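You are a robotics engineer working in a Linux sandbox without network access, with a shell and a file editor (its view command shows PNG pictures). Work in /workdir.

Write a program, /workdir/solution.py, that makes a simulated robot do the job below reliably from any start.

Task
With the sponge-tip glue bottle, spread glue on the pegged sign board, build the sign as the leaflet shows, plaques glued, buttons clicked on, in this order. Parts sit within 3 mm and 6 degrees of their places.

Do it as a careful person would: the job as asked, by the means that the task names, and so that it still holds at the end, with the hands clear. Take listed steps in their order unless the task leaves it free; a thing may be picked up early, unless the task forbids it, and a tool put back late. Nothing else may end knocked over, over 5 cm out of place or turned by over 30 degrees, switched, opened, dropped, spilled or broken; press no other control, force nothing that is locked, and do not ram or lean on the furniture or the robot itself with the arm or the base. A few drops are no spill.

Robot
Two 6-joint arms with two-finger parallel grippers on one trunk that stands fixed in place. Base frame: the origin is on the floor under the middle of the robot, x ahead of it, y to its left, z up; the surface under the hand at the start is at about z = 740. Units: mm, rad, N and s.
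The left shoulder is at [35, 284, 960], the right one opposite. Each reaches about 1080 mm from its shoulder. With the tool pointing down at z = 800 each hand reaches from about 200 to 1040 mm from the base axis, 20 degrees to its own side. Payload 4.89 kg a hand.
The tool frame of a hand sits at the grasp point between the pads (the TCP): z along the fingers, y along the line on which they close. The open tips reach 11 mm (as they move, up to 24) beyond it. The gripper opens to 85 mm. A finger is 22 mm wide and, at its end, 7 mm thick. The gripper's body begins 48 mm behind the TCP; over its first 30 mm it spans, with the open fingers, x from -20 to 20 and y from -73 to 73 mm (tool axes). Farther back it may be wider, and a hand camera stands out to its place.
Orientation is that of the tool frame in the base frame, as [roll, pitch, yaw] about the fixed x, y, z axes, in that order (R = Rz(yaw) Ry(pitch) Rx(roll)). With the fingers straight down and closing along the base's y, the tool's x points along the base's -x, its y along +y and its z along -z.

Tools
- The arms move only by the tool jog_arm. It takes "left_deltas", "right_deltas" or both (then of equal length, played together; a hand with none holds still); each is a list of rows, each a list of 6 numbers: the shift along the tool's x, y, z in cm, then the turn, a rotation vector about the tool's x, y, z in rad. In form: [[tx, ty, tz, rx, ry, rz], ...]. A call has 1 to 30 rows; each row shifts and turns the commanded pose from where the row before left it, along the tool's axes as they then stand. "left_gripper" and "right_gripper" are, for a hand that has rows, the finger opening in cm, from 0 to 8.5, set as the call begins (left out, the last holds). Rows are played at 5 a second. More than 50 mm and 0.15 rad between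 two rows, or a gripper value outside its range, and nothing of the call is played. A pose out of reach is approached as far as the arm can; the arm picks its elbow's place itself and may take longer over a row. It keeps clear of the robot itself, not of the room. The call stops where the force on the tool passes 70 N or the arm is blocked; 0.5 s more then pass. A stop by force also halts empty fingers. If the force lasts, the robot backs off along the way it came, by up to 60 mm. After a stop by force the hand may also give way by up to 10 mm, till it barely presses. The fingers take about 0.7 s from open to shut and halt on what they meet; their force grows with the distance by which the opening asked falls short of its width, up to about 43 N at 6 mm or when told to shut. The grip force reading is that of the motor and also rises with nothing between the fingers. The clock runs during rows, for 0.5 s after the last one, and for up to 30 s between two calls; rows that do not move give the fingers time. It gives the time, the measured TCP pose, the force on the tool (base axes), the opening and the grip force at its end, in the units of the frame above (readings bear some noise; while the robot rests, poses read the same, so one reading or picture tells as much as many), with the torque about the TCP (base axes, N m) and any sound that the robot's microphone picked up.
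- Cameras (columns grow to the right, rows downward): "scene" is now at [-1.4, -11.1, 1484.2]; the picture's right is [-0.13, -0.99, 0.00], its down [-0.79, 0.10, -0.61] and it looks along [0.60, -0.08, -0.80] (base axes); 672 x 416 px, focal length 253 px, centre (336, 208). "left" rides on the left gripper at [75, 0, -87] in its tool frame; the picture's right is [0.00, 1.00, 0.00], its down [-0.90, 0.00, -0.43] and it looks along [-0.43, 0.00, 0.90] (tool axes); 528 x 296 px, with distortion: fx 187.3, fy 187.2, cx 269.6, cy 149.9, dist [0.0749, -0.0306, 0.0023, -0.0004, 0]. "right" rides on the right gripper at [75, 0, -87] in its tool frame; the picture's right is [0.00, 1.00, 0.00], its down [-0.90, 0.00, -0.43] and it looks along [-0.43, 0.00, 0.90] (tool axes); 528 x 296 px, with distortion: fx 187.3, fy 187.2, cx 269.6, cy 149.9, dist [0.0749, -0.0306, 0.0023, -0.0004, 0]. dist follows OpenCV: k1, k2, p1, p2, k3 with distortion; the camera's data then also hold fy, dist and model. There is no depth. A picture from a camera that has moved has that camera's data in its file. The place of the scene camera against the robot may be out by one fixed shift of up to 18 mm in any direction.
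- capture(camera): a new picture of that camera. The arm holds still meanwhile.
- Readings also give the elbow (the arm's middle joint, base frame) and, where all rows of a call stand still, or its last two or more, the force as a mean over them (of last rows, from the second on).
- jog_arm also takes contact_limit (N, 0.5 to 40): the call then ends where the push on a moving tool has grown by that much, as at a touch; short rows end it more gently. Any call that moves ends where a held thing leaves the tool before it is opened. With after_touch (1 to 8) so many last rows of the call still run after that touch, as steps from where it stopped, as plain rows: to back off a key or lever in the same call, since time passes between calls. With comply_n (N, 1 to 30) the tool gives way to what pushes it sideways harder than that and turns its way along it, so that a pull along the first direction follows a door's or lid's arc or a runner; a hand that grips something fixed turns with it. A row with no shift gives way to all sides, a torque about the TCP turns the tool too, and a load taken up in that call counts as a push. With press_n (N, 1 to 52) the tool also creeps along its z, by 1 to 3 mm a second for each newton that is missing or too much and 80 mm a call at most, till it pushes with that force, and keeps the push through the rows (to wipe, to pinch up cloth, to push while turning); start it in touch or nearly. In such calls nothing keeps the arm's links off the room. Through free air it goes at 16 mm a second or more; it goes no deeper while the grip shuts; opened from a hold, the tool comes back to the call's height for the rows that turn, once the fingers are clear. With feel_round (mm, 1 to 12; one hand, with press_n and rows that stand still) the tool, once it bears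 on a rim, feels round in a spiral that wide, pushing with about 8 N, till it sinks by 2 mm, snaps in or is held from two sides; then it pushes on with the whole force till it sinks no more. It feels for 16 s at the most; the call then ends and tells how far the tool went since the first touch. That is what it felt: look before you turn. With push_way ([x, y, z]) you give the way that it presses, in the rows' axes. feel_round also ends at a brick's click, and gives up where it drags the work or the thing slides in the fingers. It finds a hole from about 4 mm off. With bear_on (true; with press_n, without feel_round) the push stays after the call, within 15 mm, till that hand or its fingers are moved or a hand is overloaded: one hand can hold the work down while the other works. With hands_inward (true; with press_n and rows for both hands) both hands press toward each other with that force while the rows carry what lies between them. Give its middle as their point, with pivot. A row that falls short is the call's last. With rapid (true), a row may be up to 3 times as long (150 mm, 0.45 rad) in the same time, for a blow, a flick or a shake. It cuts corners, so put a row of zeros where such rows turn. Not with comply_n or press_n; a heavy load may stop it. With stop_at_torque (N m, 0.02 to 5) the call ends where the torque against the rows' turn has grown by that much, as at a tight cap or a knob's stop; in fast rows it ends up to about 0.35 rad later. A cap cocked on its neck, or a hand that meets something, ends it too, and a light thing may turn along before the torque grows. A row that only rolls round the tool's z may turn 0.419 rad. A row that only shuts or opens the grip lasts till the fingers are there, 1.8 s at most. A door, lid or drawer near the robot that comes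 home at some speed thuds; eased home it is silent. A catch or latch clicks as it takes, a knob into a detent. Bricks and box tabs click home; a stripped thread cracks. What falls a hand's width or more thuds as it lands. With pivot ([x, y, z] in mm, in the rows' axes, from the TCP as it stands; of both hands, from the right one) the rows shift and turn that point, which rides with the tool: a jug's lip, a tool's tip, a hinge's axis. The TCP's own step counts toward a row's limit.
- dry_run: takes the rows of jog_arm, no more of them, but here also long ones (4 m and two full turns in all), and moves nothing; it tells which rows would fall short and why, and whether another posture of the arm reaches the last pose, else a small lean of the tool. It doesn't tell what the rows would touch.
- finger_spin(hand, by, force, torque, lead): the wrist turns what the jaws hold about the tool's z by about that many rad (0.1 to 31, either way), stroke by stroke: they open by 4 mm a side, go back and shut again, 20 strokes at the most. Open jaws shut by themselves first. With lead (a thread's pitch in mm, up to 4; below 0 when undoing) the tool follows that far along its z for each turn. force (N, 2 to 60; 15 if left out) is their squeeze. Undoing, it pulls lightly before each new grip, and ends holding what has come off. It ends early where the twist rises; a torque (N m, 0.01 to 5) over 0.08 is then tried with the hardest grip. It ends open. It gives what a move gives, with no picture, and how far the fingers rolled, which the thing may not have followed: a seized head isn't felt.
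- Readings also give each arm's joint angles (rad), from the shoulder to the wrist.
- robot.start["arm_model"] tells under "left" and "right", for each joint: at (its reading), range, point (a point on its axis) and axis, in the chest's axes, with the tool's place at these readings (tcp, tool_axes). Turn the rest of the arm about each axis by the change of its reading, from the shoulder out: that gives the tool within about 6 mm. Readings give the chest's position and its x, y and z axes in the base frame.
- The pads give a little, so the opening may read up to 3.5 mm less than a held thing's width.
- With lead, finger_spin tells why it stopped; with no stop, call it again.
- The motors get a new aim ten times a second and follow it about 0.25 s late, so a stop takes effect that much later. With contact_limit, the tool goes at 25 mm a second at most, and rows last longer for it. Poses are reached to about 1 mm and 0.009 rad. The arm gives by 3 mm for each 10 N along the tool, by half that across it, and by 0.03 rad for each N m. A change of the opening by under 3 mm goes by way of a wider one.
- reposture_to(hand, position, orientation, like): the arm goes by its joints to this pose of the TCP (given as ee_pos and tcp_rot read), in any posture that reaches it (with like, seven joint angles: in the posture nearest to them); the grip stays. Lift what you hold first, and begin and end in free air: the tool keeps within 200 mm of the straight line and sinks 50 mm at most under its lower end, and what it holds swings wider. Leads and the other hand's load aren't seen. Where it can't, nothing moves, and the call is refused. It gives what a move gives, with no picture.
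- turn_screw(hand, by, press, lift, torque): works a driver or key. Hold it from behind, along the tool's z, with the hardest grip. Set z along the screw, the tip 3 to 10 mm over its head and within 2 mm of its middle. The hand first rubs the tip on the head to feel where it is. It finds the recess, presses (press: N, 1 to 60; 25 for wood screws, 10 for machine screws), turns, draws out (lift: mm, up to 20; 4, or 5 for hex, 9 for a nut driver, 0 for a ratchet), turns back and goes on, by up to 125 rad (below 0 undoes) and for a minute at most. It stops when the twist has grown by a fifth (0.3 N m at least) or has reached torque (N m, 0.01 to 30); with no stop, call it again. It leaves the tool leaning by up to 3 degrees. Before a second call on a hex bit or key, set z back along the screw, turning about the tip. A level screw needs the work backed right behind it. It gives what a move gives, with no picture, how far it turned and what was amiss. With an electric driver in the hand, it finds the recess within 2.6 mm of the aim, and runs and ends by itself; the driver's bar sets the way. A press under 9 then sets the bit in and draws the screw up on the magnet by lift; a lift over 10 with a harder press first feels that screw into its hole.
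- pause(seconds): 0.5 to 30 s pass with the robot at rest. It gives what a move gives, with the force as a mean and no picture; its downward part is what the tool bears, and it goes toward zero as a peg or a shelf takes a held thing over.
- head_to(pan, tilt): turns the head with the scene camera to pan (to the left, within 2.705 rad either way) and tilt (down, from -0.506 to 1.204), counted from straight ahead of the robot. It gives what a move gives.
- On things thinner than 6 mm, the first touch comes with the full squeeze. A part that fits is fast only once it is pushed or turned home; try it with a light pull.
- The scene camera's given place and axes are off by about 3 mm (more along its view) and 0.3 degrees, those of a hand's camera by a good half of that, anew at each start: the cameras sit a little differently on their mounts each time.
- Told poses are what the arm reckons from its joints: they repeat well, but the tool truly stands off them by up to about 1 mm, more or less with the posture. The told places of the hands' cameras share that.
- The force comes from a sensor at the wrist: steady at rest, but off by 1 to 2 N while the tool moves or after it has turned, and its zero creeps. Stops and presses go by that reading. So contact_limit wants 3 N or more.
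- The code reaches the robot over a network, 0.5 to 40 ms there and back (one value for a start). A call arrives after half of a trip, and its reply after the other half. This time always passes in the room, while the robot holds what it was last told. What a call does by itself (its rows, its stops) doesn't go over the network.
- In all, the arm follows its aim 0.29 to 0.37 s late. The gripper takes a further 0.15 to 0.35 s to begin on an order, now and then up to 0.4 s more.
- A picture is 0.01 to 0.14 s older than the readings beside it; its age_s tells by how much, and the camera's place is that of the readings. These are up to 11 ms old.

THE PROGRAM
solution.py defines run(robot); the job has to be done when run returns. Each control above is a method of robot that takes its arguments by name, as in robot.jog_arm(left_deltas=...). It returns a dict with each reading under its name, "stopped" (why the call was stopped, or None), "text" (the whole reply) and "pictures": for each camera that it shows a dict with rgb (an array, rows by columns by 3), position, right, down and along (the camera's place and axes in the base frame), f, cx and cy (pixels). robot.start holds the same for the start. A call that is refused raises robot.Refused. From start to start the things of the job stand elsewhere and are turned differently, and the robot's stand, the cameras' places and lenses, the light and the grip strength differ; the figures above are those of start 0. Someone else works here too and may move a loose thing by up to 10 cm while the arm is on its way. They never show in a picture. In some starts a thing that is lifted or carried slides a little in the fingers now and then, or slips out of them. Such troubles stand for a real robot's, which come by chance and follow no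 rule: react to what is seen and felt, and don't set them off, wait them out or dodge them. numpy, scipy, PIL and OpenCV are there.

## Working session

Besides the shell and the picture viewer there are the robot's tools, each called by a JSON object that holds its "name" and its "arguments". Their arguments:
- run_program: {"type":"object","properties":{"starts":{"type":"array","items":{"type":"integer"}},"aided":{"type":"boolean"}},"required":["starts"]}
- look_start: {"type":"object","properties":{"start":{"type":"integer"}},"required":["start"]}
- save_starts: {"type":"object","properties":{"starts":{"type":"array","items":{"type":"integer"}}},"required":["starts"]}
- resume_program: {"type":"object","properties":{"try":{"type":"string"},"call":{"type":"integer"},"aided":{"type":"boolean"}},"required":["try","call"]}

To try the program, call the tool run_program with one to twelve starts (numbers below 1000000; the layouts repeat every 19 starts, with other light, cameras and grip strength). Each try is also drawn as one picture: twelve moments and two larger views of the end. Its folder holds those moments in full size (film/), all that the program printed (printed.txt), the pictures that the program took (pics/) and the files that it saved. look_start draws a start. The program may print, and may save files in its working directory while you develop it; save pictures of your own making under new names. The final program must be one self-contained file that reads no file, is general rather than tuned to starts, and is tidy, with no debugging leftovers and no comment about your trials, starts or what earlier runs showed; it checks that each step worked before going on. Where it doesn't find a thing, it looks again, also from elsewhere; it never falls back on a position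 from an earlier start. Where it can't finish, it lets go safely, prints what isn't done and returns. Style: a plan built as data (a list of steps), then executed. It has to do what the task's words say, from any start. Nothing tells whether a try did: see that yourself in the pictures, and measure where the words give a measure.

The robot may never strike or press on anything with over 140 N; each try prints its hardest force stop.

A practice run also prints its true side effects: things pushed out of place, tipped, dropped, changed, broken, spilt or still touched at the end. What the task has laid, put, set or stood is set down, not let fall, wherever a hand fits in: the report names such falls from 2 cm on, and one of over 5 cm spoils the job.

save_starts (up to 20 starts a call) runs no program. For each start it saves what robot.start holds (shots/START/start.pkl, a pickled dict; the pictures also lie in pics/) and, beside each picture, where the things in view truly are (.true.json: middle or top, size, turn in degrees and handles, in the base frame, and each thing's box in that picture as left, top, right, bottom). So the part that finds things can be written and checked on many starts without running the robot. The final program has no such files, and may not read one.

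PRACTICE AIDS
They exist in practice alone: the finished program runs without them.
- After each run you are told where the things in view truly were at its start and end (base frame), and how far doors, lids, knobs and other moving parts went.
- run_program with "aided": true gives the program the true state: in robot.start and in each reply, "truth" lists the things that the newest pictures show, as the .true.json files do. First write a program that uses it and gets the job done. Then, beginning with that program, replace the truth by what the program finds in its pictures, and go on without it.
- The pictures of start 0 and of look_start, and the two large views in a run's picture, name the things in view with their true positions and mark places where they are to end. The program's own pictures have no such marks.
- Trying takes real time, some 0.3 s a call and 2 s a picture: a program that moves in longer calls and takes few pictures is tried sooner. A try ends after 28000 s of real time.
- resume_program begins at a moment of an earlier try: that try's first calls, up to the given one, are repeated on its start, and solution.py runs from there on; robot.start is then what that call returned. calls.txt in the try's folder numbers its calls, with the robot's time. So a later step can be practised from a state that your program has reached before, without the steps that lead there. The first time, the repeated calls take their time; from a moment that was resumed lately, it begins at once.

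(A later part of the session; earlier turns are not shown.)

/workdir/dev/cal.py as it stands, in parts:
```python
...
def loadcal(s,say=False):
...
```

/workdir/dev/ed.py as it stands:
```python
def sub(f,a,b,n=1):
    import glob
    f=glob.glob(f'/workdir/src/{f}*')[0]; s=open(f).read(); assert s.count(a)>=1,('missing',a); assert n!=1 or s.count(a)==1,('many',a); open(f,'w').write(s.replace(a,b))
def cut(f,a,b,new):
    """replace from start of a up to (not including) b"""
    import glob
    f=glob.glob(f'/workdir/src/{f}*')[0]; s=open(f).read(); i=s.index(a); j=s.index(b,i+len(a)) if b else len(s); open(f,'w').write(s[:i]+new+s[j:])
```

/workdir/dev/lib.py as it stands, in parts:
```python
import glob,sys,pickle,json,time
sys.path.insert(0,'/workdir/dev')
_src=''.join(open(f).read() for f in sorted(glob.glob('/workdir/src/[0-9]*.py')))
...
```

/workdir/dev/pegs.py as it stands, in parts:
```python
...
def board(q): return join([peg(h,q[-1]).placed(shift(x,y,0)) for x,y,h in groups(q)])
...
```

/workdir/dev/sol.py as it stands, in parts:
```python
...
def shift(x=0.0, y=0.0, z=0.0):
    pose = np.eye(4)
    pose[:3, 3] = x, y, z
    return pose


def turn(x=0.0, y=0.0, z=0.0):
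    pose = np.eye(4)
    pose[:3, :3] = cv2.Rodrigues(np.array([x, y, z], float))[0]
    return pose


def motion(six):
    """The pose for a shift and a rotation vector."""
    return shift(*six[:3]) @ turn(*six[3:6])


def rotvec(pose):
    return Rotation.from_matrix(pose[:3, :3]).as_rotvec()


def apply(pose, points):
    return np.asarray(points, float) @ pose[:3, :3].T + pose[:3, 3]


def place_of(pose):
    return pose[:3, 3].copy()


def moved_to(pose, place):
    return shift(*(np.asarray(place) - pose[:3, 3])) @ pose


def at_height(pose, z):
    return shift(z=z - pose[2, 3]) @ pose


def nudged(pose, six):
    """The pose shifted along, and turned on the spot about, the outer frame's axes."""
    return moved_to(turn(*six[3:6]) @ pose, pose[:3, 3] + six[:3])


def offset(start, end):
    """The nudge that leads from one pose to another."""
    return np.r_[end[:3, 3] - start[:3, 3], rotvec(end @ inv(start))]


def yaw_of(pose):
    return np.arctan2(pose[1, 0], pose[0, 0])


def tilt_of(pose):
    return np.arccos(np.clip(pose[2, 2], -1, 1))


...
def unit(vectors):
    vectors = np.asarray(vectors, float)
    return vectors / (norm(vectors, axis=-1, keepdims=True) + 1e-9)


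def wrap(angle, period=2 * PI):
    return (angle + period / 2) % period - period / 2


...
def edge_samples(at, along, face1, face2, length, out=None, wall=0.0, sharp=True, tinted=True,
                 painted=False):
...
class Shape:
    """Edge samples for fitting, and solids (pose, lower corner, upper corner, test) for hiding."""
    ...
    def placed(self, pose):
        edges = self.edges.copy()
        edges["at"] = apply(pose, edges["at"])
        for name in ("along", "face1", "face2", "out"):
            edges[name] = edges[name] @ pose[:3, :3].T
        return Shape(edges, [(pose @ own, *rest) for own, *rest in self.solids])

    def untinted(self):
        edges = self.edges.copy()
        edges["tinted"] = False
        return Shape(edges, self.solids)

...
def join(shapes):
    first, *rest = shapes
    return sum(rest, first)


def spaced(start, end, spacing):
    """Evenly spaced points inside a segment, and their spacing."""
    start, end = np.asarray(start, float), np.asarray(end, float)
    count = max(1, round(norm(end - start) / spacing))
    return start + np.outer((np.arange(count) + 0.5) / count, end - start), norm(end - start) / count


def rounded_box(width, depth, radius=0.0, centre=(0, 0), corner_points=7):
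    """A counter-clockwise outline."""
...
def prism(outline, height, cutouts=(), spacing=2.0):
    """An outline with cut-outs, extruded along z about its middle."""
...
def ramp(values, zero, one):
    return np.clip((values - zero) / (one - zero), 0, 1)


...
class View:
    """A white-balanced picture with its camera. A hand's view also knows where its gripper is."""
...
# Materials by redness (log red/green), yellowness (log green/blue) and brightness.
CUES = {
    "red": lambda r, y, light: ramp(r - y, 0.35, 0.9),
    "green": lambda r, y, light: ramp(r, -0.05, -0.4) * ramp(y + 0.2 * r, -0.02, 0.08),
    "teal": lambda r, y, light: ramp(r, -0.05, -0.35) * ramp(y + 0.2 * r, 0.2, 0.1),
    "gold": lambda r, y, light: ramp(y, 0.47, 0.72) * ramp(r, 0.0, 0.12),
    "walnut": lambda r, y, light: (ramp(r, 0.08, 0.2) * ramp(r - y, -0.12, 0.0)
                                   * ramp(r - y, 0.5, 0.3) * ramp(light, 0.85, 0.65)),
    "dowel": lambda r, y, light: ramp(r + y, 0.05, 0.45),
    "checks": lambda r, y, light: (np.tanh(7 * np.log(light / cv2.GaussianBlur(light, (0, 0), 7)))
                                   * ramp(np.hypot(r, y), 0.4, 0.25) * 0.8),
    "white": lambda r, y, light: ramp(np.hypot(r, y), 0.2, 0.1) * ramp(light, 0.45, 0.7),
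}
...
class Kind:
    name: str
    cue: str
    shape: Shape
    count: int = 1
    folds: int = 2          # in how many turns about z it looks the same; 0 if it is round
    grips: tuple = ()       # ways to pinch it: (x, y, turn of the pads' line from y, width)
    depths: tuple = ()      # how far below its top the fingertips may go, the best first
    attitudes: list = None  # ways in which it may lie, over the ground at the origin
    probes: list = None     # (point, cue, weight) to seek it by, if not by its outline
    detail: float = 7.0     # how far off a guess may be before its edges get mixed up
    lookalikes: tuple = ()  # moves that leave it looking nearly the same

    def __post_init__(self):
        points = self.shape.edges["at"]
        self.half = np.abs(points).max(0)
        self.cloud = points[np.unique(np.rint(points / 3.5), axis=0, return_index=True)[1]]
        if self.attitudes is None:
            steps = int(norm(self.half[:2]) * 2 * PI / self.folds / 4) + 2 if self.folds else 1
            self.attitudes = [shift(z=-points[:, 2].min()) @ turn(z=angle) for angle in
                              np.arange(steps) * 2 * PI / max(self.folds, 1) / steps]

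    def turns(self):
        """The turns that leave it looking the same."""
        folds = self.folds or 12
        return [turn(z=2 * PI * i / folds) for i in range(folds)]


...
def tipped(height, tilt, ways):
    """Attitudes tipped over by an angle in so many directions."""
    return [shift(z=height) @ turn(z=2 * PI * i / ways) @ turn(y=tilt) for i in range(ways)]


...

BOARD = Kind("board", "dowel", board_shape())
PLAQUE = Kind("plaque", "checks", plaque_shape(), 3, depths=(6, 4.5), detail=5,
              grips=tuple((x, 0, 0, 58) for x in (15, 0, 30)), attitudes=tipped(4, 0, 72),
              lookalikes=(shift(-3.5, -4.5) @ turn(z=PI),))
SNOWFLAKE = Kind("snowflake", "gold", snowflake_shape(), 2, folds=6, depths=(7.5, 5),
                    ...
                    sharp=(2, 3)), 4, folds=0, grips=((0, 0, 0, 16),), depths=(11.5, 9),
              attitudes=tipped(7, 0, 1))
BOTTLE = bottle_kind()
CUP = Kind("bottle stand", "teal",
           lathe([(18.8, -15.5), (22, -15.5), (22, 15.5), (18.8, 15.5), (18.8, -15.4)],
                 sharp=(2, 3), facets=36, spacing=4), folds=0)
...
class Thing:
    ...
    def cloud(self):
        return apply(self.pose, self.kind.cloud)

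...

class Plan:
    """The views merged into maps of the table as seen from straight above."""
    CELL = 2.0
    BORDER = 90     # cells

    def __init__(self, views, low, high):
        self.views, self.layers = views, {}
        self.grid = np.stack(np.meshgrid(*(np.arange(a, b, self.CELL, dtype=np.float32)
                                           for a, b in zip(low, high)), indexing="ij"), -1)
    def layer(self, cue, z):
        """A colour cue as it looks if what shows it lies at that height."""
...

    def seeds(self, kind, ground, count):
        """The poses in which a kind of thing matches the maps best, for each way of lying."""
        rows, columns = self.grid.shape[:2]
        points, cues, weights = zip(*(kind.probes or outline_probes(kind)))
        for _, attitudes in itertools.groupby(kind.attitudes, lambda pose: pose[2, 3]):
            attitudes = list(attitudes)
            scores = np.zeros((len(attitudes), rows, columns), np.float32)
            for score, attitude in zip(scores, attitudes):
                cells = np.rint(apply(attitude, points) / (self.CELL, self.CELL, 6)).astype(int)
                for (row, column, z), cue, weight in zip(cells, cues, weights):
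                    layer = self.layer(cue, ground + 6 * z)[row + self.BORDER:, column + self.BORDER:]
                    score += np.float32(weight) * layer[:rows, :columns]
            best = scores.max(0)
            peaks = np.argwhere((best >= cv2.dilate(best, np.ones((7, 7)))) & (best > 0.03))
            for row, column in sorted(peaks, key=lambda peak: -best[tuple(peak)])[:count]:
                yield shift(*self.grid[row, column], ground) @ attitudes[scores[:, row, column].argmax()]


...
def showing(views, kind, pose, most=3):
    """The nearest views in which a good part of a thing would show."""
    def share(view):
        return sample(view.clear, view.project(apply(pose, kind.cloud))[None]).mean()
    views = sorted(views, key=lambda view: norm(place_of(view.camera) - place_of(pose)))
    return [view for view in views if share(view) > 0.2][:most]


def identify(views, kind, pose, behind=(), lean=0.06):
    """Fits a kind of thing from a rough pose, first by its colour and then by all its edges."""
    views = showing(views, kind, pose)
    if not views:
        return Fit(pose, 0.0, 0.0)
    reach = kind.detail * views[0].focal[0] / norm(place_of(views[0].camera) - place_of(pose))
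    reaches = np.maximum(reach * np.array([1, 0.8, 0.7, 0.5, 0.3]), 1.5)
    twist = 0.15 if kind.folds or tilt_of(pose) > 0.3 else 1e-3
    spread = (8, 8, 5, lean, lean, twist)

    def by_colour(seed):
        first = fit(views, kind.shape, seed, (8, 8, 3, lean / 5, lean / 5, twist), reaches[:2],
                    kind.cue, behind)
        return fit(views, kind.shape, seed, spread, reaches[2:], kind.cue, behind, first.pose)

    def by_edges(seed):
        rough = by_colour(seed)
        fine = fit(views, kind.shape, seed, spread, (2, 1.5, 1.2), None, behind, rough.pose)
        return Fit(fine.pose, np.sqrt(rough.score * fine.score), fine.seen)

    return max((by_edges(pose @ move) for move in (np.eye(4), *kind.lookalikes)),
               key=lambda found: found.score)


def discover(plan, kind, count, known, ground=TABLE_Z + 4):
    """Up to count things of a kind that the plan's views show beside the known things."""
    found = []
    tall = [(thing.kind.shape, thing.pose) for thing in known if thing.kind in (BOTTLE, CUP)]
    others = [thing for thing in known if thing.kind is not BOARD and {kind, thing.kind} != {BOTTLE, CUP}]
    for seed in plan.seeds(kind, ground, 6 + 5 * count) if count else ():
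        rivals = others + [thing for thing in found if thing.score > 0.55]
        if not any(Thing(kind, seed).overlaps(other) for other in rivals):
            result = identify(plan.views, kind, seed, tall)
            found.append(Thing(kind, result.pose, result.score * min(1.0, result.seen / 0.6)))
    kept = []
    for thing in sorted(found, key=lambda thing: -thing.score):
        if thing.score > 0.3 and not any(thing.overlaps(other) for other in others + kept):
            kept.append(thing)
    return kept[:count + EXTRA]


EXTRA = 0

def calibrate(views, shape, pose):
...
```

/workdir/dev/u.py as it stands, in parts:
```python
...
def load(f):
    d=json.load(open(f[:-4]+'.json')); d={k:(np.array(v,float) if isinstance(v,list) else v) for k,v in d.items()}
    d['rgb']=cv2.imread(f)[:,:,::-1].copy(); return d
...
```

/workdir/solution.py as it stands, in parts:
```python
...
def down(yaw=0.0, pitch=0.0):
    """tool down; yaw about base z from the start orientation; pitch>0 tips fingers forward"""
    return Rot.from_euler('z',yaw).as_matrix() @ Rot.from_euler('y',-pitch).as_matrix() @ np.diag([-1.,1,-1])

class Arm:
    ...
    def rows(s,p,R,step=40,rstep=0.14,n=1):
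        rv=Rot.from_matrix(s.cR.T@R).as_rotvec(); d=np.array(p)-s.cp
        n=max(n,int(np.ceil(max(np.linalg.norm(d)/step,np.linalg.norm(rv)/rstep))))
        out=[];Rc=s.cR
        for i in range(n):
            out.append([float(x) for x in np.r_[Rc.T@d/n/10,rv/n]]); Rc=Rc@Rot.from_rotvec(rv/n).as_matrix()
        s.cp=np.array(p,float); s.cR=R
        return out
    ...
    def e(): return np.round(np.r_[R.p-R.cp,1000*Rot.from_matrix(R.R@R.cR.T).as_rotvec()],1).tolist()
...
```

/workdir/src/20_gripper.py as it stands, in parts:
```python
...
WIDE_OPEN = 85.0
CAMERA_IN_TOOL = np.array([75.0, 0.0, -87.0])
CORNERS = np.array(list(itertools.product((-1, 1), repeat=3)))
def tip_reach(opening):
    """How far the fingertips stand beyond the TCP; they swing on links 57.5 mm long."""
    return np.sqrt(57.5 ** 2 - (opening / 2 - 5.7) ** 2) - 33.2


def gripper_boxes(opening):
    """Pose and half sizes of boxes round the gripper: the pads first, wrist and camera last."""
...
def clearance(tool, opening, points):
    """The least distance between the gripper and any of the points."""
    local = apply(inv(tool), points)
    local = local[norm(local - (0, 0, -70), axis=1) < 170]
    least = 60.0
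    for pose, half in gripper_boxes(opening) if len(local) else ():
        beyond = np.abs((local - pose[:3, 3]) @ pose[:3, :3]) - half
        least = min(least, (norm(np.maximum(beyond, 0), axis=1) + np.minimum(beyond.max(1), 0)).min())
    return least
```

View /workdir/v/a.png

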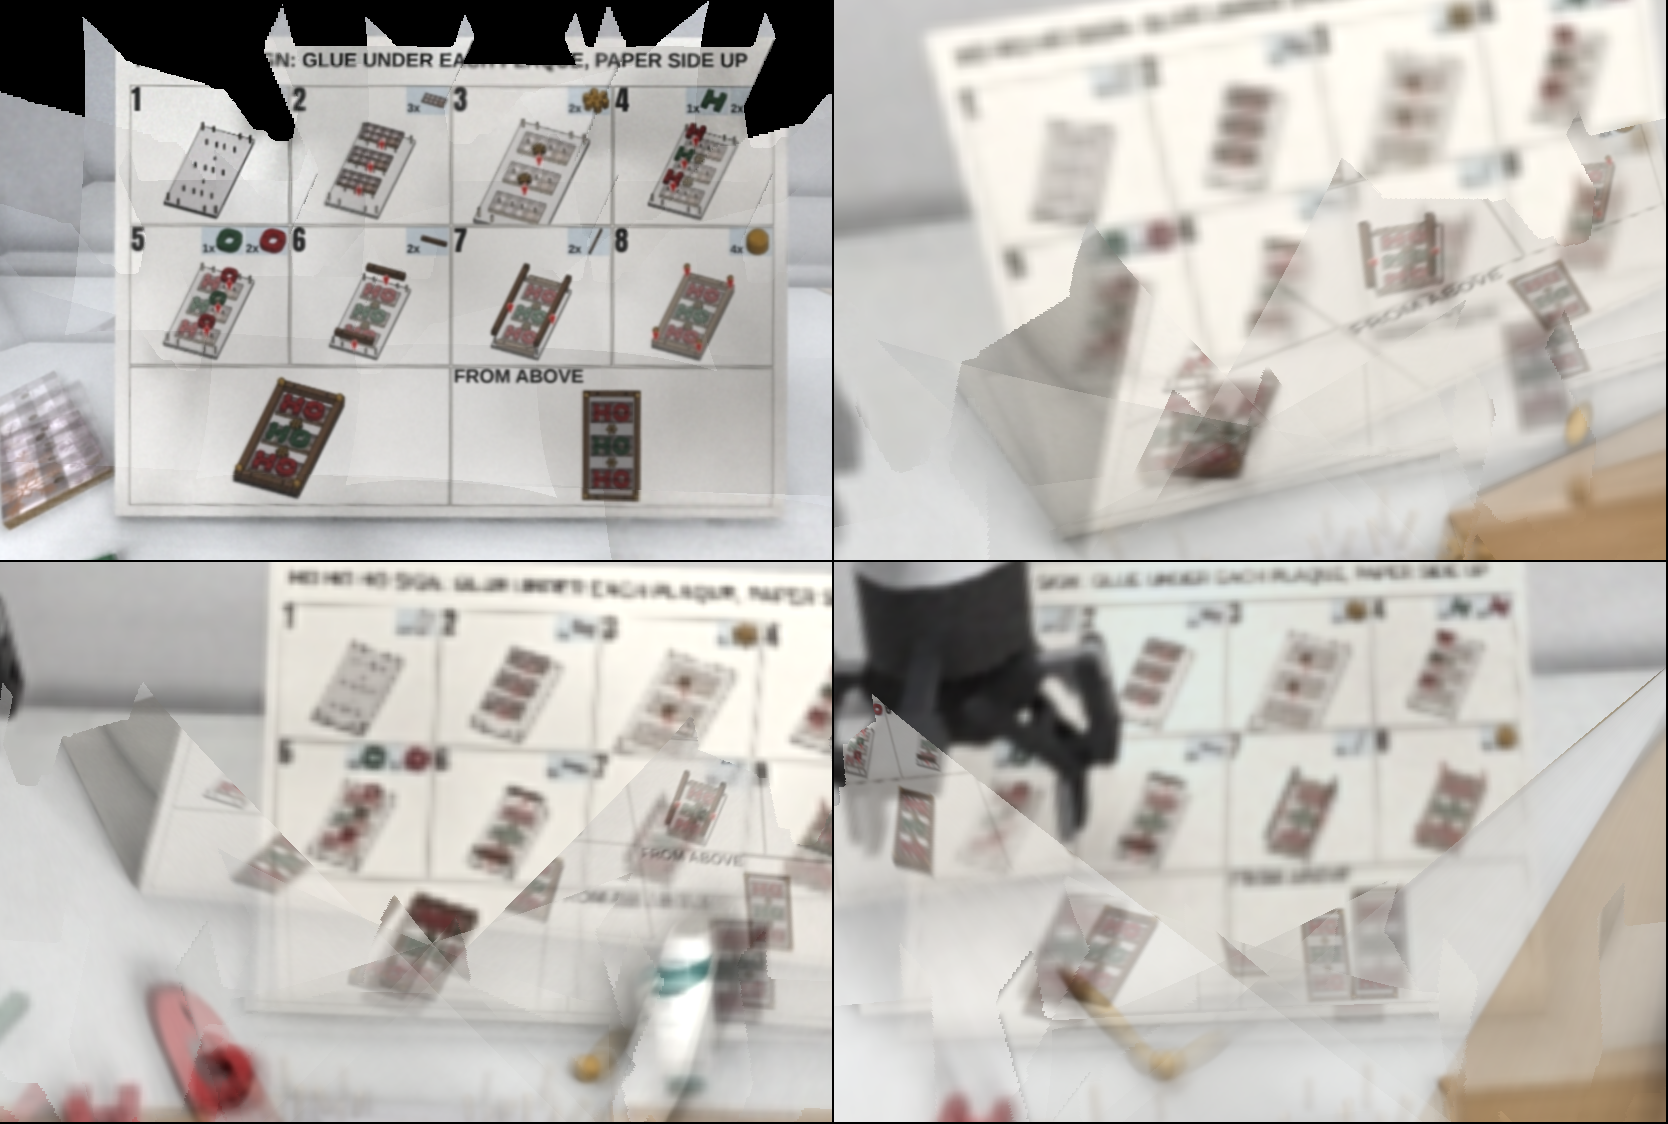

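```bash
cd /workdir; python3 - <<'E'
import sys; sys.path.insert(0,'dev')
from ed import *
cut('30','CUES = {','    "checks"','''CUES = {
    "red": lambda r, y, light: ramp(r - y, 0.2, 0.7),
    "green": lambda r, y, light: ramp(r, 0.0, -0.25) * ramp(y + 0.2 * r, -0.02, 0.08),
    "teal": lambda r, y, light: ramp(r, -0.05, -0.35) * ramp(y + 0.2 * r, 0.14, 0.06),
    "gold": lambda r, y, light: ramp(y, 0.3, 0.48) * ramp(y - r, 0.1, 0.22) * ramp(r, 0.0, 0.12),
    "walnut": lambda r, y, light: (ramp(r, 0.08, 0.18) * ramp(r - y, -0.09, -0.01)
                                   * ramp(r - y, 0.4, 0.2) * ramp(light, 0.8, 0.6)),
    "mat": lambda r, y, light: ramp(np.hypot(r - 0.2, y - 0.3), 0.12, 0.06),
    "dowel": lambda r, y, light: ramp(r + y, 0.05, 0.45),
    "ink": lambda r, y, light: ramp(light, 0.85, 0.45),
''')
sub('20','''    local = local[norm(local - (0, 0, -70), axis=1) < 170]''','''    local = local[(norm(local - (0, 0, -70), axis=1) < 170) & (local[:, 2] < tip_reach(opening) + 1)]''')
sub('20','''any of the points."""''','''any of the points that its tips go past."""''')
open('src/20_gripper.py','a').write('''def gripper_cloud(opening):
    return np.vstack([apply(pose, list(itertools.product(
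        *(np.linspace(-size, size, int(size / 8) + 2) for size in half))))
        for pose, half in gripper_boxes(opening)])


''')
sub('20','CAMERA_IN_TOOL =','FINGERS_DOWN = turn(y=PI)\nCAMERA_IN_TOOL =')
sub('40','''    lookalikes: tuple = ()  # moves that leave it looking nearly the same
''','''    lookalikes: object = None   # gives, for a pose, others in which it looks much the same
    cloud: np.ndarray = None    # points that stand for it as an obstacle
''')
sub('40','''        self.cloud = points[''','''        if self.cloud is None:
            self.cloud = points[''')
sub('40','lookalikes=(shift(-3.5, -4.5) @ turn(z=PI),))','lookalikes=lambda pose: [pose @ shift(-3.5, -4.5) @ turn(z=PI)])')
sub('40','''              attitudes=tipped(7, 0, 1))''','''              lookalikes=lambda pose: [moved_to(attitude, place_of(pose)) for attitude in
                                       tipped(0, 0, 1) + tipped(0, PI, 1) + tipped(0, PI / 2, 10)])''')
sub('40','[(18.8, -15.5), (22, -15.5), (22, 15.5), (18.8, 15.5), (18.8, -15.4)]','[(18, -16), (20.5, -16), (20.5, 16), (18, 16), (18, -15.9)]')
sub('40','''BOARD = Kind(''','''def leaflet_kind():
    """A sheet on a sloping stand, with the two dark pictures of the finished sign."""
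    slope = turn(PI / 3)
    shape = prism(rounded_box(420, 297), 1, spacing=8).placed(shift(y=156, z=-0.6)).untinted()
    for picture in ([(82.5, 17.5), (118, 17.5), (118, 85.6), (82.5, 85.6)],
                    [(-136, 32.5), (-94.4, 19), (-65.6, 83), (-106, 94)]):
        for start, end in zip(picture, np.roll(picture, -1, 0)):
            (at, length), along = spaced([*start, 0], [*end, 0], 3), unit([*(end - start), 0])
            shape += Shape(edge_samples(at, along, UP, UP, length, np.cross(along, UP), painted=True))
    face = apply(slope, list(itertools.product(range(-212, 213, 8), range(4, 310, 8), [1])))
    return Kind("leaflet", "ink", shape.placed(slope), folds=1, cloud=face, detail=12,
                attitudes=[turn(z=angle - PI / 2) for angle in np.arange(-0.4, 0.4, 0.03)])


LEAFLET = leaflet_kind()
BOARD = Kind(''')
cut('50','    return max((by_edges','def discover','''    return max(map(by_edges, [pose] + (kind.lookalikes(pose) if kind.lookalikes else [])),
               key=lambda found: found.score)


''')
cut('50','    twist = 0.15','    return max(map','''
    def by_edges(seed):
        twist = 0.2 if kind.folds or np.sin(tilt_of(seed)) > 0.3 else 1e-3
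        spread = np.array([8, 8, 5, lean, lean, twist])
        rough = fit(views, kind.shape, seed, spread / (1, 1, 2, 5, 5, 1), reaches[:2], kind.cue, behind)
        rough = fit(views, kind.shape, seed, spread, reaches[2:], kind.cue, behind, rough.pose)
        fine = fit(views, kind.shape, seed, spread, (2, 1.5, 1.2), None, behind, rough.pose)
        return Fit(fine.pose, np.sqrt(rough.score * fine.score), fine.seen)

''')
sub('50','by_edges','refined',2)
sub('50','class Plan:','class Chart:'); sub('50','plan.','chart.',2); sub('50','discover(plan,','discover(chart,'); sub('50',"the plan's views","the chart's views")
sub('50','thing.kind is not BOARD and {kind, thing.kind} != {BOTTLE, CUP}]','{kind, thing.kind} != {BOTTLE, CUP}]')
sub('50','''kept[:count + EXTRA]


EXTRA = 0
''','''kept[:count]

''')
E
cat > src/60_arm.py <<'E'
# ---------------------------------------------------------------------------------------------
# The arms
# ---------------------------------------------------------------------------------------------

class Setback(Exception):
    """A step didn't go as meant; it may be tried again after a new look round."""


STILL = [0.0] * 6


class Arm:
    HAND_LENGTH, WRIST_LINK, SIDE_OFFSET = 242.0, 100.0, 134.0

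    def __init__(self, robot, hand):
        self.robot, self.hand = robot, hand
        self.side = 1 if hand == "left" else -1
        self.base = np.add(robot.start["chest position"], robot.start["arm_model"][hand]["point"][0])
        self.parking = shift(*(self.base + (420, 0, 330))) @ FINGERS_DOWN
        self.mount = np.eye(4)      # how the camera truly sits, against its told place
        self.held = None            # a Thing, posed in the tool frame
        self.read(robot.start)

    def read(self, reply):
        self.pose = shift(*reply[f"{self.hand}_ee_pos"])
        self.pose[:3, :3] = Rotation.from_euler("xyz", reply[f"{self.hand}_tcp_rot"]).as_matrix()
        self.opening = reply[f"{self.hand}_width"]
        return reply

    def look(self):
        reply = self.read(self.robot.capture(camera=self.hand))
        return View(reply["pictures"][self.hand], self.mount, self.pose, self.opening)

    def posture(self, pose):
        """How far the wrist is from the shoulder, and how far its last joint is rolled."""
        wrist = place_of(pose) - self.HAND_LENGTH * pose[:3, 2] - self.base
        aside = -self.side * self.SIDE_OFFSET
        heading = np.arctan2(wrist[1], wrist[0]) - np.arcsin(aside / max(norm(wrist[:2]), 135))
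        axis = np.array([-np.sin(heading), np.cos(heading), 0])
        stretch = norm(wrist - aside * axis - self.WRIST_LINK * unit(np.cross(pose[:3, 2], axis)))
        return stretch, norm(wrist[:2]), np.arctan2(axis @ pose[:3, 0], axis @ pose[:3, 1])

    def ease(self, pose):
        """How far within the arm's reach a pose lies, in about mm."""
        stretch, radius, roll = self.posture(pose)
        return min(800 - stretch, stretch - 185, radius - 285, 300 * (2.95 - abs(roll)))

    def line(self, start, end, step=45.0, turn_step=0.14):
        """Poses after start up to end. The wrist rolls the way that its range allows."""
        roll = self.posture(end)[2] - self.posture(start)[2]
        change = offset(start, end @ turn(z=-roll))
        angle = norm(change[3:] + roll * start[:3, 2])
        count = int(max(norm(change[:3]) / step, 1.05 * angle / turn_step)) + 1
        return [nudged(start, share * change) @ turn(z=share * roll)
                for share in np.arange(1, count + 1) / count]

    def play(self, rows, opening=None, **options):
        """Plays rows; any stop but an awaited touch is a setback."""
        if opening is not None:
            options[f"{self.hand}_gripper"] = float(np.clip(opening, 0, WIDE_OPEN)) / 10
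        for first in range(0, len(rows), 30):
            options[f"{self.hand}_deltas"] = rows[first:first + 30]
            reply = self.read(self.robot.jog_arm(**options))
            if reply["stopped"] and ("as was asked" in reply["stopped"] or "feel_round" in options):
                break
            if reply["stopped"]:
                raise Setback(reply["stopped"])
        return reply

    def follow(self, poses, **options):
        steps = [inv(a) @ b for a, b in zip([self.pose] + poses, poses)]
        return self.play([[*map(float, place_of(step) / 10), *map(float, rotvec(step))]
                          for step in steps], **options)

    def go(self, goal, step=45.0, **options):
        return self.follow(self.line(self.pose, goal, step), **options)

    def rise(self, by, **options):
        return self.go(shift(z=by) @ self.pose, 20, **options)

    def touch_down(self, by, force, step=2.5):
        """Sinks by up to that much; tells whether the tool met something."""
        return bool(self.go(shift(z=-by) @ self.pose, step, contact_limit=force)["stopped"])

    def press(self, force, poses, **options):
        """Goes through the poses while pushing straight down."""
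        way = [float(value) for value in -self.pose[2, :3]]
        return self.follow(poses, press_n=force, push_way=way, **options)

    def grip(self, opening):
        self.play([STILL], opening)

    def settle(self, goal, points, tolerance=0.3):
        """Brings the tool to a pose so that the points (tool frame) are within the tolerance.

        The joints stick in small moves, so each approach comes in from the same side.
        """
        for _ in range(4):
            run_up = nudged(goal, (1.5, 1.5, 4, 0, 0, 0.02))
            self.follow(self.line(self.pose, run_up) + [run_up, goal, goal])
            if norm((apply(self.pose, points) - apply(goal, points))[:, :2], axis=1).max() < tolerance:
                break


E
cat > src/70_table.py <<'E'
# ---------------------------------------------------------------------------------------------
# What is on the table, and moving about above it
# ---------------------------------------------------------------------------------------------

def camera_over(x, y, z, yaw=0.0):
    """The tool pose that has the hand camera at a place, looking nearly straight down."""
    return shift(x, y, z) @ turn(z=yaw) @ turn(y=0.35) @ FINGERS_DOWN @ shift(*-CAMERA_IN_TOOL)


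class Workplace:
    """Knows where things are, and moves one arm at a time clear of them."""

    def __init__(self, robot):
        self.left, self.right = self.arms = Arm(robot, "left"), Arm(robot, "right")
        self.board = None               # the board's pose
        self.sign = BOARD.shape         # the board with what is on it
        self.mounted = []               # Things, posed on the board
        self.loose, self.leaflet = [], None
        self.middle = None              # of the area that the kit lies in
        self.mats = np.zeros((0, 3))
        self.surveys = 0

    def on_board(self):
        return [Thing(part.kind, self.board @ part.pose) for part in self.mounted]

    def obstacles(self, without=None):
        if self.board is None or self.leaflet is None:
            return np.zeros((0, 3))
        things = [Thing(BOARD, self.board), self.leaflet] + self.on_board() + self.loose
        return np.vstack([thing.cloud() for thing in things if thing is not without])

    def tall_things(self, without=None):
        return [(thing.kind.shape, thing.pose) for thing in self.loose
                if thing.kind in (BOTTLE, CUP) and thing is not without]

    # Moving

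    def safe_height(self, arm, poses, opening, margin=7.0):
        """The least height of the tool at which it clears everything in all these poses."""
        def cells(points):
            return tuple(np.clip((points[..., :2] + (0, 900)) // 4, 0, 449).astype(int).T)
        heights, points = np.full((450, 450), TABLE_Z + 15, np.float32), self.obstacles()
        np.maximum.at(heights, cells(points), points[:, 2])
        heights = cv2.dilate(heights, np.ones((9, 9)))
        body = np.vstack([gripper_cloud(opening), gripper_cloud(arm.opening)]
                         + ([arm.held.cloud()] if arm.held else []))
        return margin + max(pose[2, 3] + (heights[cells(at)] - at[:, 2]).max()
                            for pose in poses for at in [apply(pose, body)])

    def raised(self, arm, pose, opening=WIDE_OPEN):
        return at_height(pose, max(pose[2, 3], self.safe_height(arm, [pose], opening, 15)))

    def route(self, arm, goal, opening):
        """A way up, across and down to the goal. A load goes low, round tall things if it can."""
        pace = (45, 0.25) if arm.held else (70, 0.33)
        line = [arm.pose] + arm.line(arm.pose, goal, pace[0] / 3, pace[1] / 3)
        aside = np.cross(unit(place_of(goal) - place_of(arm.pose)), UP)
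        bow = np.sin(np.linspace(0, PI, len(line)))
        routes = []
        for detour in (0, 60, -60, 130, -130, 200, -200):
            poses = [shift(*(detour * share * aside)) @ pose for share, pose in zip(bow, line)]
            if detour and not all(self.covers(pose) for pose in poses[2:-2]):
                continue
            height = self.safe_height(arm, poses, opening, 7 if arm.held else 15)
            poses = [at_height(pose, max(pose[2, 3], height)) for pose in poses]
            if min(map(arm.ease, poses)) >= min(arm.ease(poses[0]), arm.ease(poses[-1]), 0) - 5:
                routes.append(((height if arm.held else 0) + 0.1 * abs(detour), poses))
        if not routes:
            raise Setback("no way there for the arm")
        poses = min(routes, key=lambda route: route[0])[1]
        across = poses[:1]
        for pose in poses[1:]:
            change = offset(across[-1], pose)
            if max(norm(change[:3]) / pace[0], norm(change[3:]) / pace[1]) > 0.75 or pose is poses[-1]:
                across.append(pose)
        return arm.line(arm.pose, poses[0]) + across + poses[-1:] + arm.line(poses[-1], goal) + [goal]

    def covers(self, pose):
        """Whether a pose is over the area that the kit lies in."""
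        return self.middle is None or (np.abs(pose[:2, 3] - self.middle) < (175, 520)).all()

    def travel(self, arm, goal, opening=None):
        """Takes a tool to a pose, once the other arm is out of the way."""
        if goal is not arm.parking:
            self.park(self.left if arm is self.right else self.right)
        poses = self.route(arm, goal, arm.opening if opening is None else opening)
        arm.follow(poses, opening=opening, rapid=True)

    def park(self, arm):
        if norm(place_of(arm.pose) - place_of(arm.parking)) > 25:
            self.travel(arm, arm.parking)

    def look_from(self, arm, poses):
        views = []
        for pose in (self.raised(arm, pose) for pose in poses):
            outward = unit((place_of(pose) - arm.base) * (1, 1, 0))
            nearby = [shift(*(by * outward)) @ pose for by in (0, 40, -40, 80, -80, 120, -120)]
            for pose in [pose for pose in nearby if arm.ease(pose) > 10][:1]:
                self.travel(arm, self.raised(arm, pose), WIDE_OPEN)
                views.append(arm.look())
        return views

    # Looking

    def find_board_and_leaflet(self):
        """Looks from above all that may stand on the table until both are found."""
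        views = []
        for x, y in ((400, -120), (650, -60), (850, 0), (650, 200), (400, 200)):
            views += self.look_from(self.right, [camera_over(x, y, TABLE_Z + 370)])
            chart = Chart(views, (200, -400), (1100, 400))
            found = [discover(chart, kind, 1, [], TABLE_Z) for kind in (BOARD, LEAFLET)
                     if len(views) > 1]
            if found and all(found):
                (board,), (self.leaflet,) = found
                self.set_board(board.pose)
                self.middle = self.board[:2, 3].copy()
                return
        raise Setback("the board or the leaflet isn't in sight")

    def set_board(self, pose):
        """The sign's top is the end that points away from the robot."""
        yaw = wrap(yaw_of(pose) + PI / 2, PI) - PI / 2
        self.board = shift(*pose[:2, 3], TABLE_Z + BOARD_THICKNESS) @ turn(z=yaw)

    def calibrate(self, arm):
        """Calibrates a hand's camera on the board's pegs, and returns the views."""
        views = self.look_from(arm, [
            self.board @ shift(y=y, z=125) @ turn(z=yaw) @ turn(y=pitch) @ FINGERS_DOWN
            for y, yaw, pitch in ((90, 0, 0.4), (-110, 0, -0.2), (-20, PI / 2, 0.2),
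                                  (-110, PI, 0.4), (90, PI, -0.2))])
        rough = identify(views, BOARD, self.board, lean=0.002)
        arm.mount, pose = calibrate(views, BOARD.shape, rough.pose)
        if len(views) < 4 or identify(views, BOARD, pose, lean=0.002).score < 0.5:
            raise Setback("the board isn't where it was seen")
        self.board = shift(*place_of(pose)) @ turn(z=yaw_of(pose))
        return views

    def side_views(self, arm, offsets):
        """Views of one side of the kit's area; each survey takes them from other places."""
        dx, dy, yaw = ((0, 0, 0), (45, 70, 0.5), (-35, -60, -0.5))[self.surveys % 3]
        return self.look_from(arm, [
            camera_over(*(self.middle + (x + dx, arm.side * (y + dy))), TABLE_Z + 260, yaw)
            for x, y in offsets])

    def survey(self, calibrating=False):
        """Finds all the loose things anew."""
        views = []
        for arm in sorted(self.arms, key=lambda arm: arm.pose[2, 3]):
            views += self.calibrate(arm) if calibrating else self.side_views(arm, [(arm.side * 100, 0)])
            views += self.side_views(arm, [(-130, 240), (-60, 430), (90, 230), (200, 400)])
        self.surveys += 1
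        chart = Chart(views, self.middle - (260, 600), self.middle + (340, 600))
        if not calibrating:
            self.find_sign(chart)
        self.loose = []
        for kind in LOOSE_KINDS:
            wanted = kind.count - sum(part.kind is kind for part in self.mounted)
            for ground in (TABLE_Z + 4, self.board[2, 3] + 18):
                found = discover(chart, kind, wanted, self.loose + self.on_board(), ground)
                self.loose, wanted = self.loose + found, wanted - len(found)
        self.mats = chart.area("mat", TABLE_Z + MAT_THICKNESS)

    def fit_sign(self, views, pose, reaches=(4, 3, 2, 1.5, 1.2)):
        found = fit(views, self.sign, pose, (3, 3, 0.3, 0.001, 0.001, 0.02), reaches[:-2],
                    behind=self.tall_things())
        return fit(views, self.sign, pose, (3, 3, 0.3, 0.001, 0.001, 0.02), reaches[-2:],
                   behind=self.tall_things(), start=found.pose)

    def find_sign(self, chart):
        """Finds the board again, by its pegs or by the parts on it."""
        def best_of(poses):
            return max((self.fit_sign(showing(chart.views, BOARD, pose), pose) for pose in poses),
                       key=lambda found: found.score * min(found.seen, 1))
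        guesses = [self.board, *chart.seeds(BOARD, TABLE_Z, 3)]
        for kind in {part.kind for part in self.mounted} - {SNOWFLAKE, BUTTON}:
            guesses += [seed @ inv(part.pose) for seed in chart.seeds(kind, TABLE_Z + 16, kind.count)
                        for part in self.mounted if part.kind is kind for seed in (seed, seed @ turn(z=PI))]
        guesses += [pose @ turn(z=PI) for pose in guesses[1:4]]
        found = best_of(at_height(pose, self.board[2, 3]) for pose in guesses
                        if abs(wrap(yaw_of(pose) - yaw_of(self.board))) < PI / 2)
        if found.score < 0.35:
            raise Setback("the board isn't in sight")
        self.move_board(found.pose)

    def move_board(self, pose):
        self.board = shift(*pose[:2, 3], self.board[2, 3]) @ turn(z=yaw_of(pose))


E
python3 - <<'E'
import sys; sys.path.insert(0,'/workdir/dev')
from ed import *
sub('50','''    def seeds(''','''    def area(self, cue, z):
        """Points, 4 mm apart, of a flat area that shows a cue."""
        mask = np.uint8(self.layer(cue, z)[self.BORDER:-self.BORDER, self.BORDER:-self.BORDER] > 0.5)
        points = self.grid[::2, ::2][cv2.morphologyEx(mask, cv2.MORPH_OPEN, np.ones((3, 3)))[::2, ::2] > 0]
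        return np.c_[points, np.full(len(points), z)]

    def seeds(''')
E
cat > dev/hooks.py <<'E'


# ---- development hooks ----
import pickle, time, traceback
LOG = []
_look = Arm.look
def _look2(self):
    reply = self.read(self.robot.capture(camera=self.hand))
    v = View(reply["pictures"][self.hand], self.mount, self.pose, self.opening)
    v.index = sum(e[0] == 'view' for e in LOG)
    c = dict(reply["pictures"][self.hand]); c['rgb'] = cv2.imencode('.png', np.asarray(c['rgb']))[1]
    LOG.append(('view', dict(c, hand=self.hand, mount=self.mount, tool=self.pose, w=self.opening, t=reply['t'], truth=reply.get('truth'))))
    return v
Arm.look = _look2
TRACE = []
def note(*a):
    with np.printoptions(precision=2, suppress=True, linewidth=200):
        TRACE.append(' '.join(f'{x:.2f}' if isinstance(x, (float, np.floating)) else str(x) for x in a))
_read = Arm.read
def _read2(self, reply):
    self.reply = reply
    return _read(self, reply)
Arm.read = _read2
_play = Arm.play
def _play2(self, rows, opening=None, **options):
    want = self.pose
    for r in rows: want = want @ motion(np.array(r) * [10, 10, 10, 1, 1, 1])
    try:
        return _play(self, rows, opening, **options)
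    finally:
        r = self.reply; options.pop('push_way', 0)
        extra = {k: v for k, v in r.items() if not k.startswith(('left_', 'right_', 'chest', 'head')) and 'joints allow' not in k and k not in ('stopped', 'text', 't', 'pictures', 'truth')}
        note('   .', r['t'], self.hand[0], len(rows), options, opening, 'at', place_of(self.pose), 'err', offset(want, self.pose) * [1, 1, 1, 1e3, 1e3, 1e3], 'F', r[self.hand + '_ft_force'], 'w', self.opening, (r['stopped'] or '')[:150].replace('the force on the tool changed by as much as was asked', 'TOUCH').split('; the commanded')[0], extra or '')
Arm.play = _play2
def dump():
    pickle.dump(LOG, open('log.pkl', 'wb')); open('trace.txt', 'w').write('\n'.join(TRACE) + '\n')
E
cat > dev/x1.py <<'E'
def run(robot):
    try:
        w = Workplace(robot); t0 = time.process_time()
        w.find_board_and_leaflet(); note('board', place_of(w.board), 'leaf', place_of(w.leaflet.pose), w.leaflet.score)
        w.survey(True)
        LOG.append(('mounts', {a.hand: a.mount for a in w.arms})); LOG.append(('board', w.board))
        for t in w.loose: note(t.kind.name, place_of(t.pose), np.degrees(tilt_of(t.pose)), t.score)
        note('cpu', time.process_time() - t0)
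        w.park(w.left)
        if abs(w.board[0, 3] - 591) < 5 and robot.start['left_ee_pos'][2] > 1000:
            a = w.right; w.travel(a, shift(480, -200, 900) @ FINGERS_DOWN)
            for p in [(x, -420, 775) for x in (260, 290, 320, 350)] + [(x, -200, 775) for x in (200, 230, 260)] + [(x, y, 775) for y in (0, 200, 350, 450) for x in (190, 230, 280)]:
                for yaw in (0, 1.5, -1.5):
                    g = shift(*p) @ turn(z=yaw) @ FINGERS_DOWN; s = inv(a.pose) @ g
                    note(p, yaw, np.array(a.posture(g)), robot.dry_run(right_deltas=[[*map(float, place_of(s) / 10), *map(float, rotvec(s))]])['text'][:260])
    except Exception:
        print(traceback.format_exc())
    dump()
E
cat > build.sh <<'E'
#!/bin/bash
# build.sh [extra dev files]
cd /workdir; cat src/[0-9]*.py "$@" > solution.py; python3 -m pyflakes solution.py 2>/dev/null; python3 -c "import solution"
E
chmod +x build.sh; ./build.sh dev/hooks.py dev/x1.py
cat > dev/t1.py <<'E'
from cal import *
for s in (0,6,13):
    V,B=loadcal(s); t0=time.time(); ch=Chart(V[:6],(200,-400),(1100,400))
    for k in (BOARD,LEAFLET):
        for t in discover(ch,k,1,[],740): print(s,k.name,place_of(t.pose),np.degrees(yaw_of(t.pose)),t.score,time.time()-t0)
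class R: start=pickle.load(open('shots/13/start.pkl','rb'))
w=Workplace(R); w.board=B; w.leaflet=t; w.middle=B[:2,3]
for a in w.arms: print(a.posture(a.pose),R.start[a.hand+'_joint angles'],a.ease(a.parking))
t0=time.time()
for p in w.route(w.right,shift(300,100,800)@turn(z=2.5)@FINGERS_DOWN,85): print(place_of(p),w.right.posture(p)[2].round(2),end=';')
print(time.time()-t0)
E
python3 dev/t1.py
```

```text
0 board [587.36 -40.23 754.97] 89.4993771681665 0.5724115243436232 2.7617106437683105
0 leaflet [ 810.19 -132.83  739.61] -85.11177318367885 0.7028599195773245 4.26261830329895
6 board [491.89 -39.59 753.96] 89.87885143756385 0.7543308669987931 2.4965474605560303
6 leaflet [ 723.58 -136.31  738.38] -90.24499931954098 0.7601537436422472 3.8241162300109863
13 board [425.22   8.13 754.22] 93.11752915877534 0.7870431195915738 2.70888090133667
13 leaflet [668.11  29.84 738.3 ] -92.34866624888198 0.8764392403262036 4.061339855194092
(np.float64(538.196416569557), np.float64(556.1991772792717), np.float64(-0.2778279255080407)) [0.279, 0.15, 0.0, 1.705, 1.855, 1.571, 0.279] 134.99999999999994
(np.float64(514.2102607633913), np.float64(541.2707451428332), np.float64(-0.12904238782860275)) [-0.127, 0.129, 0.0, 1.782, 1.911, 1.571, -0.129] 134.99999999999994
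[ 597.2 -353.5 1008.4] -0.13;[ 597.2 -353.5 1008.4] -0.13;[ 561.54 -299.08  983.39] -0.33;[ 525.87 -244.66  958.38] -0.51;[ 490.21 -190.24  933.38] -0.69;[ 454.54 -135.82  908.37] -0.86;[418.88 -81.4  883.36] -1.02;[383.22 -26.98 858.35] -1.18;[347.55  27.44 833.34] -1.36;[311.89  81.86 808.34] -1.54;[300.   100.   806.03] -1.6;[300.   100.   806.03] -1.6;[300. 100. 800.] -1.6;[300. 100. 800.] -1.6;0.045391082763671875
```

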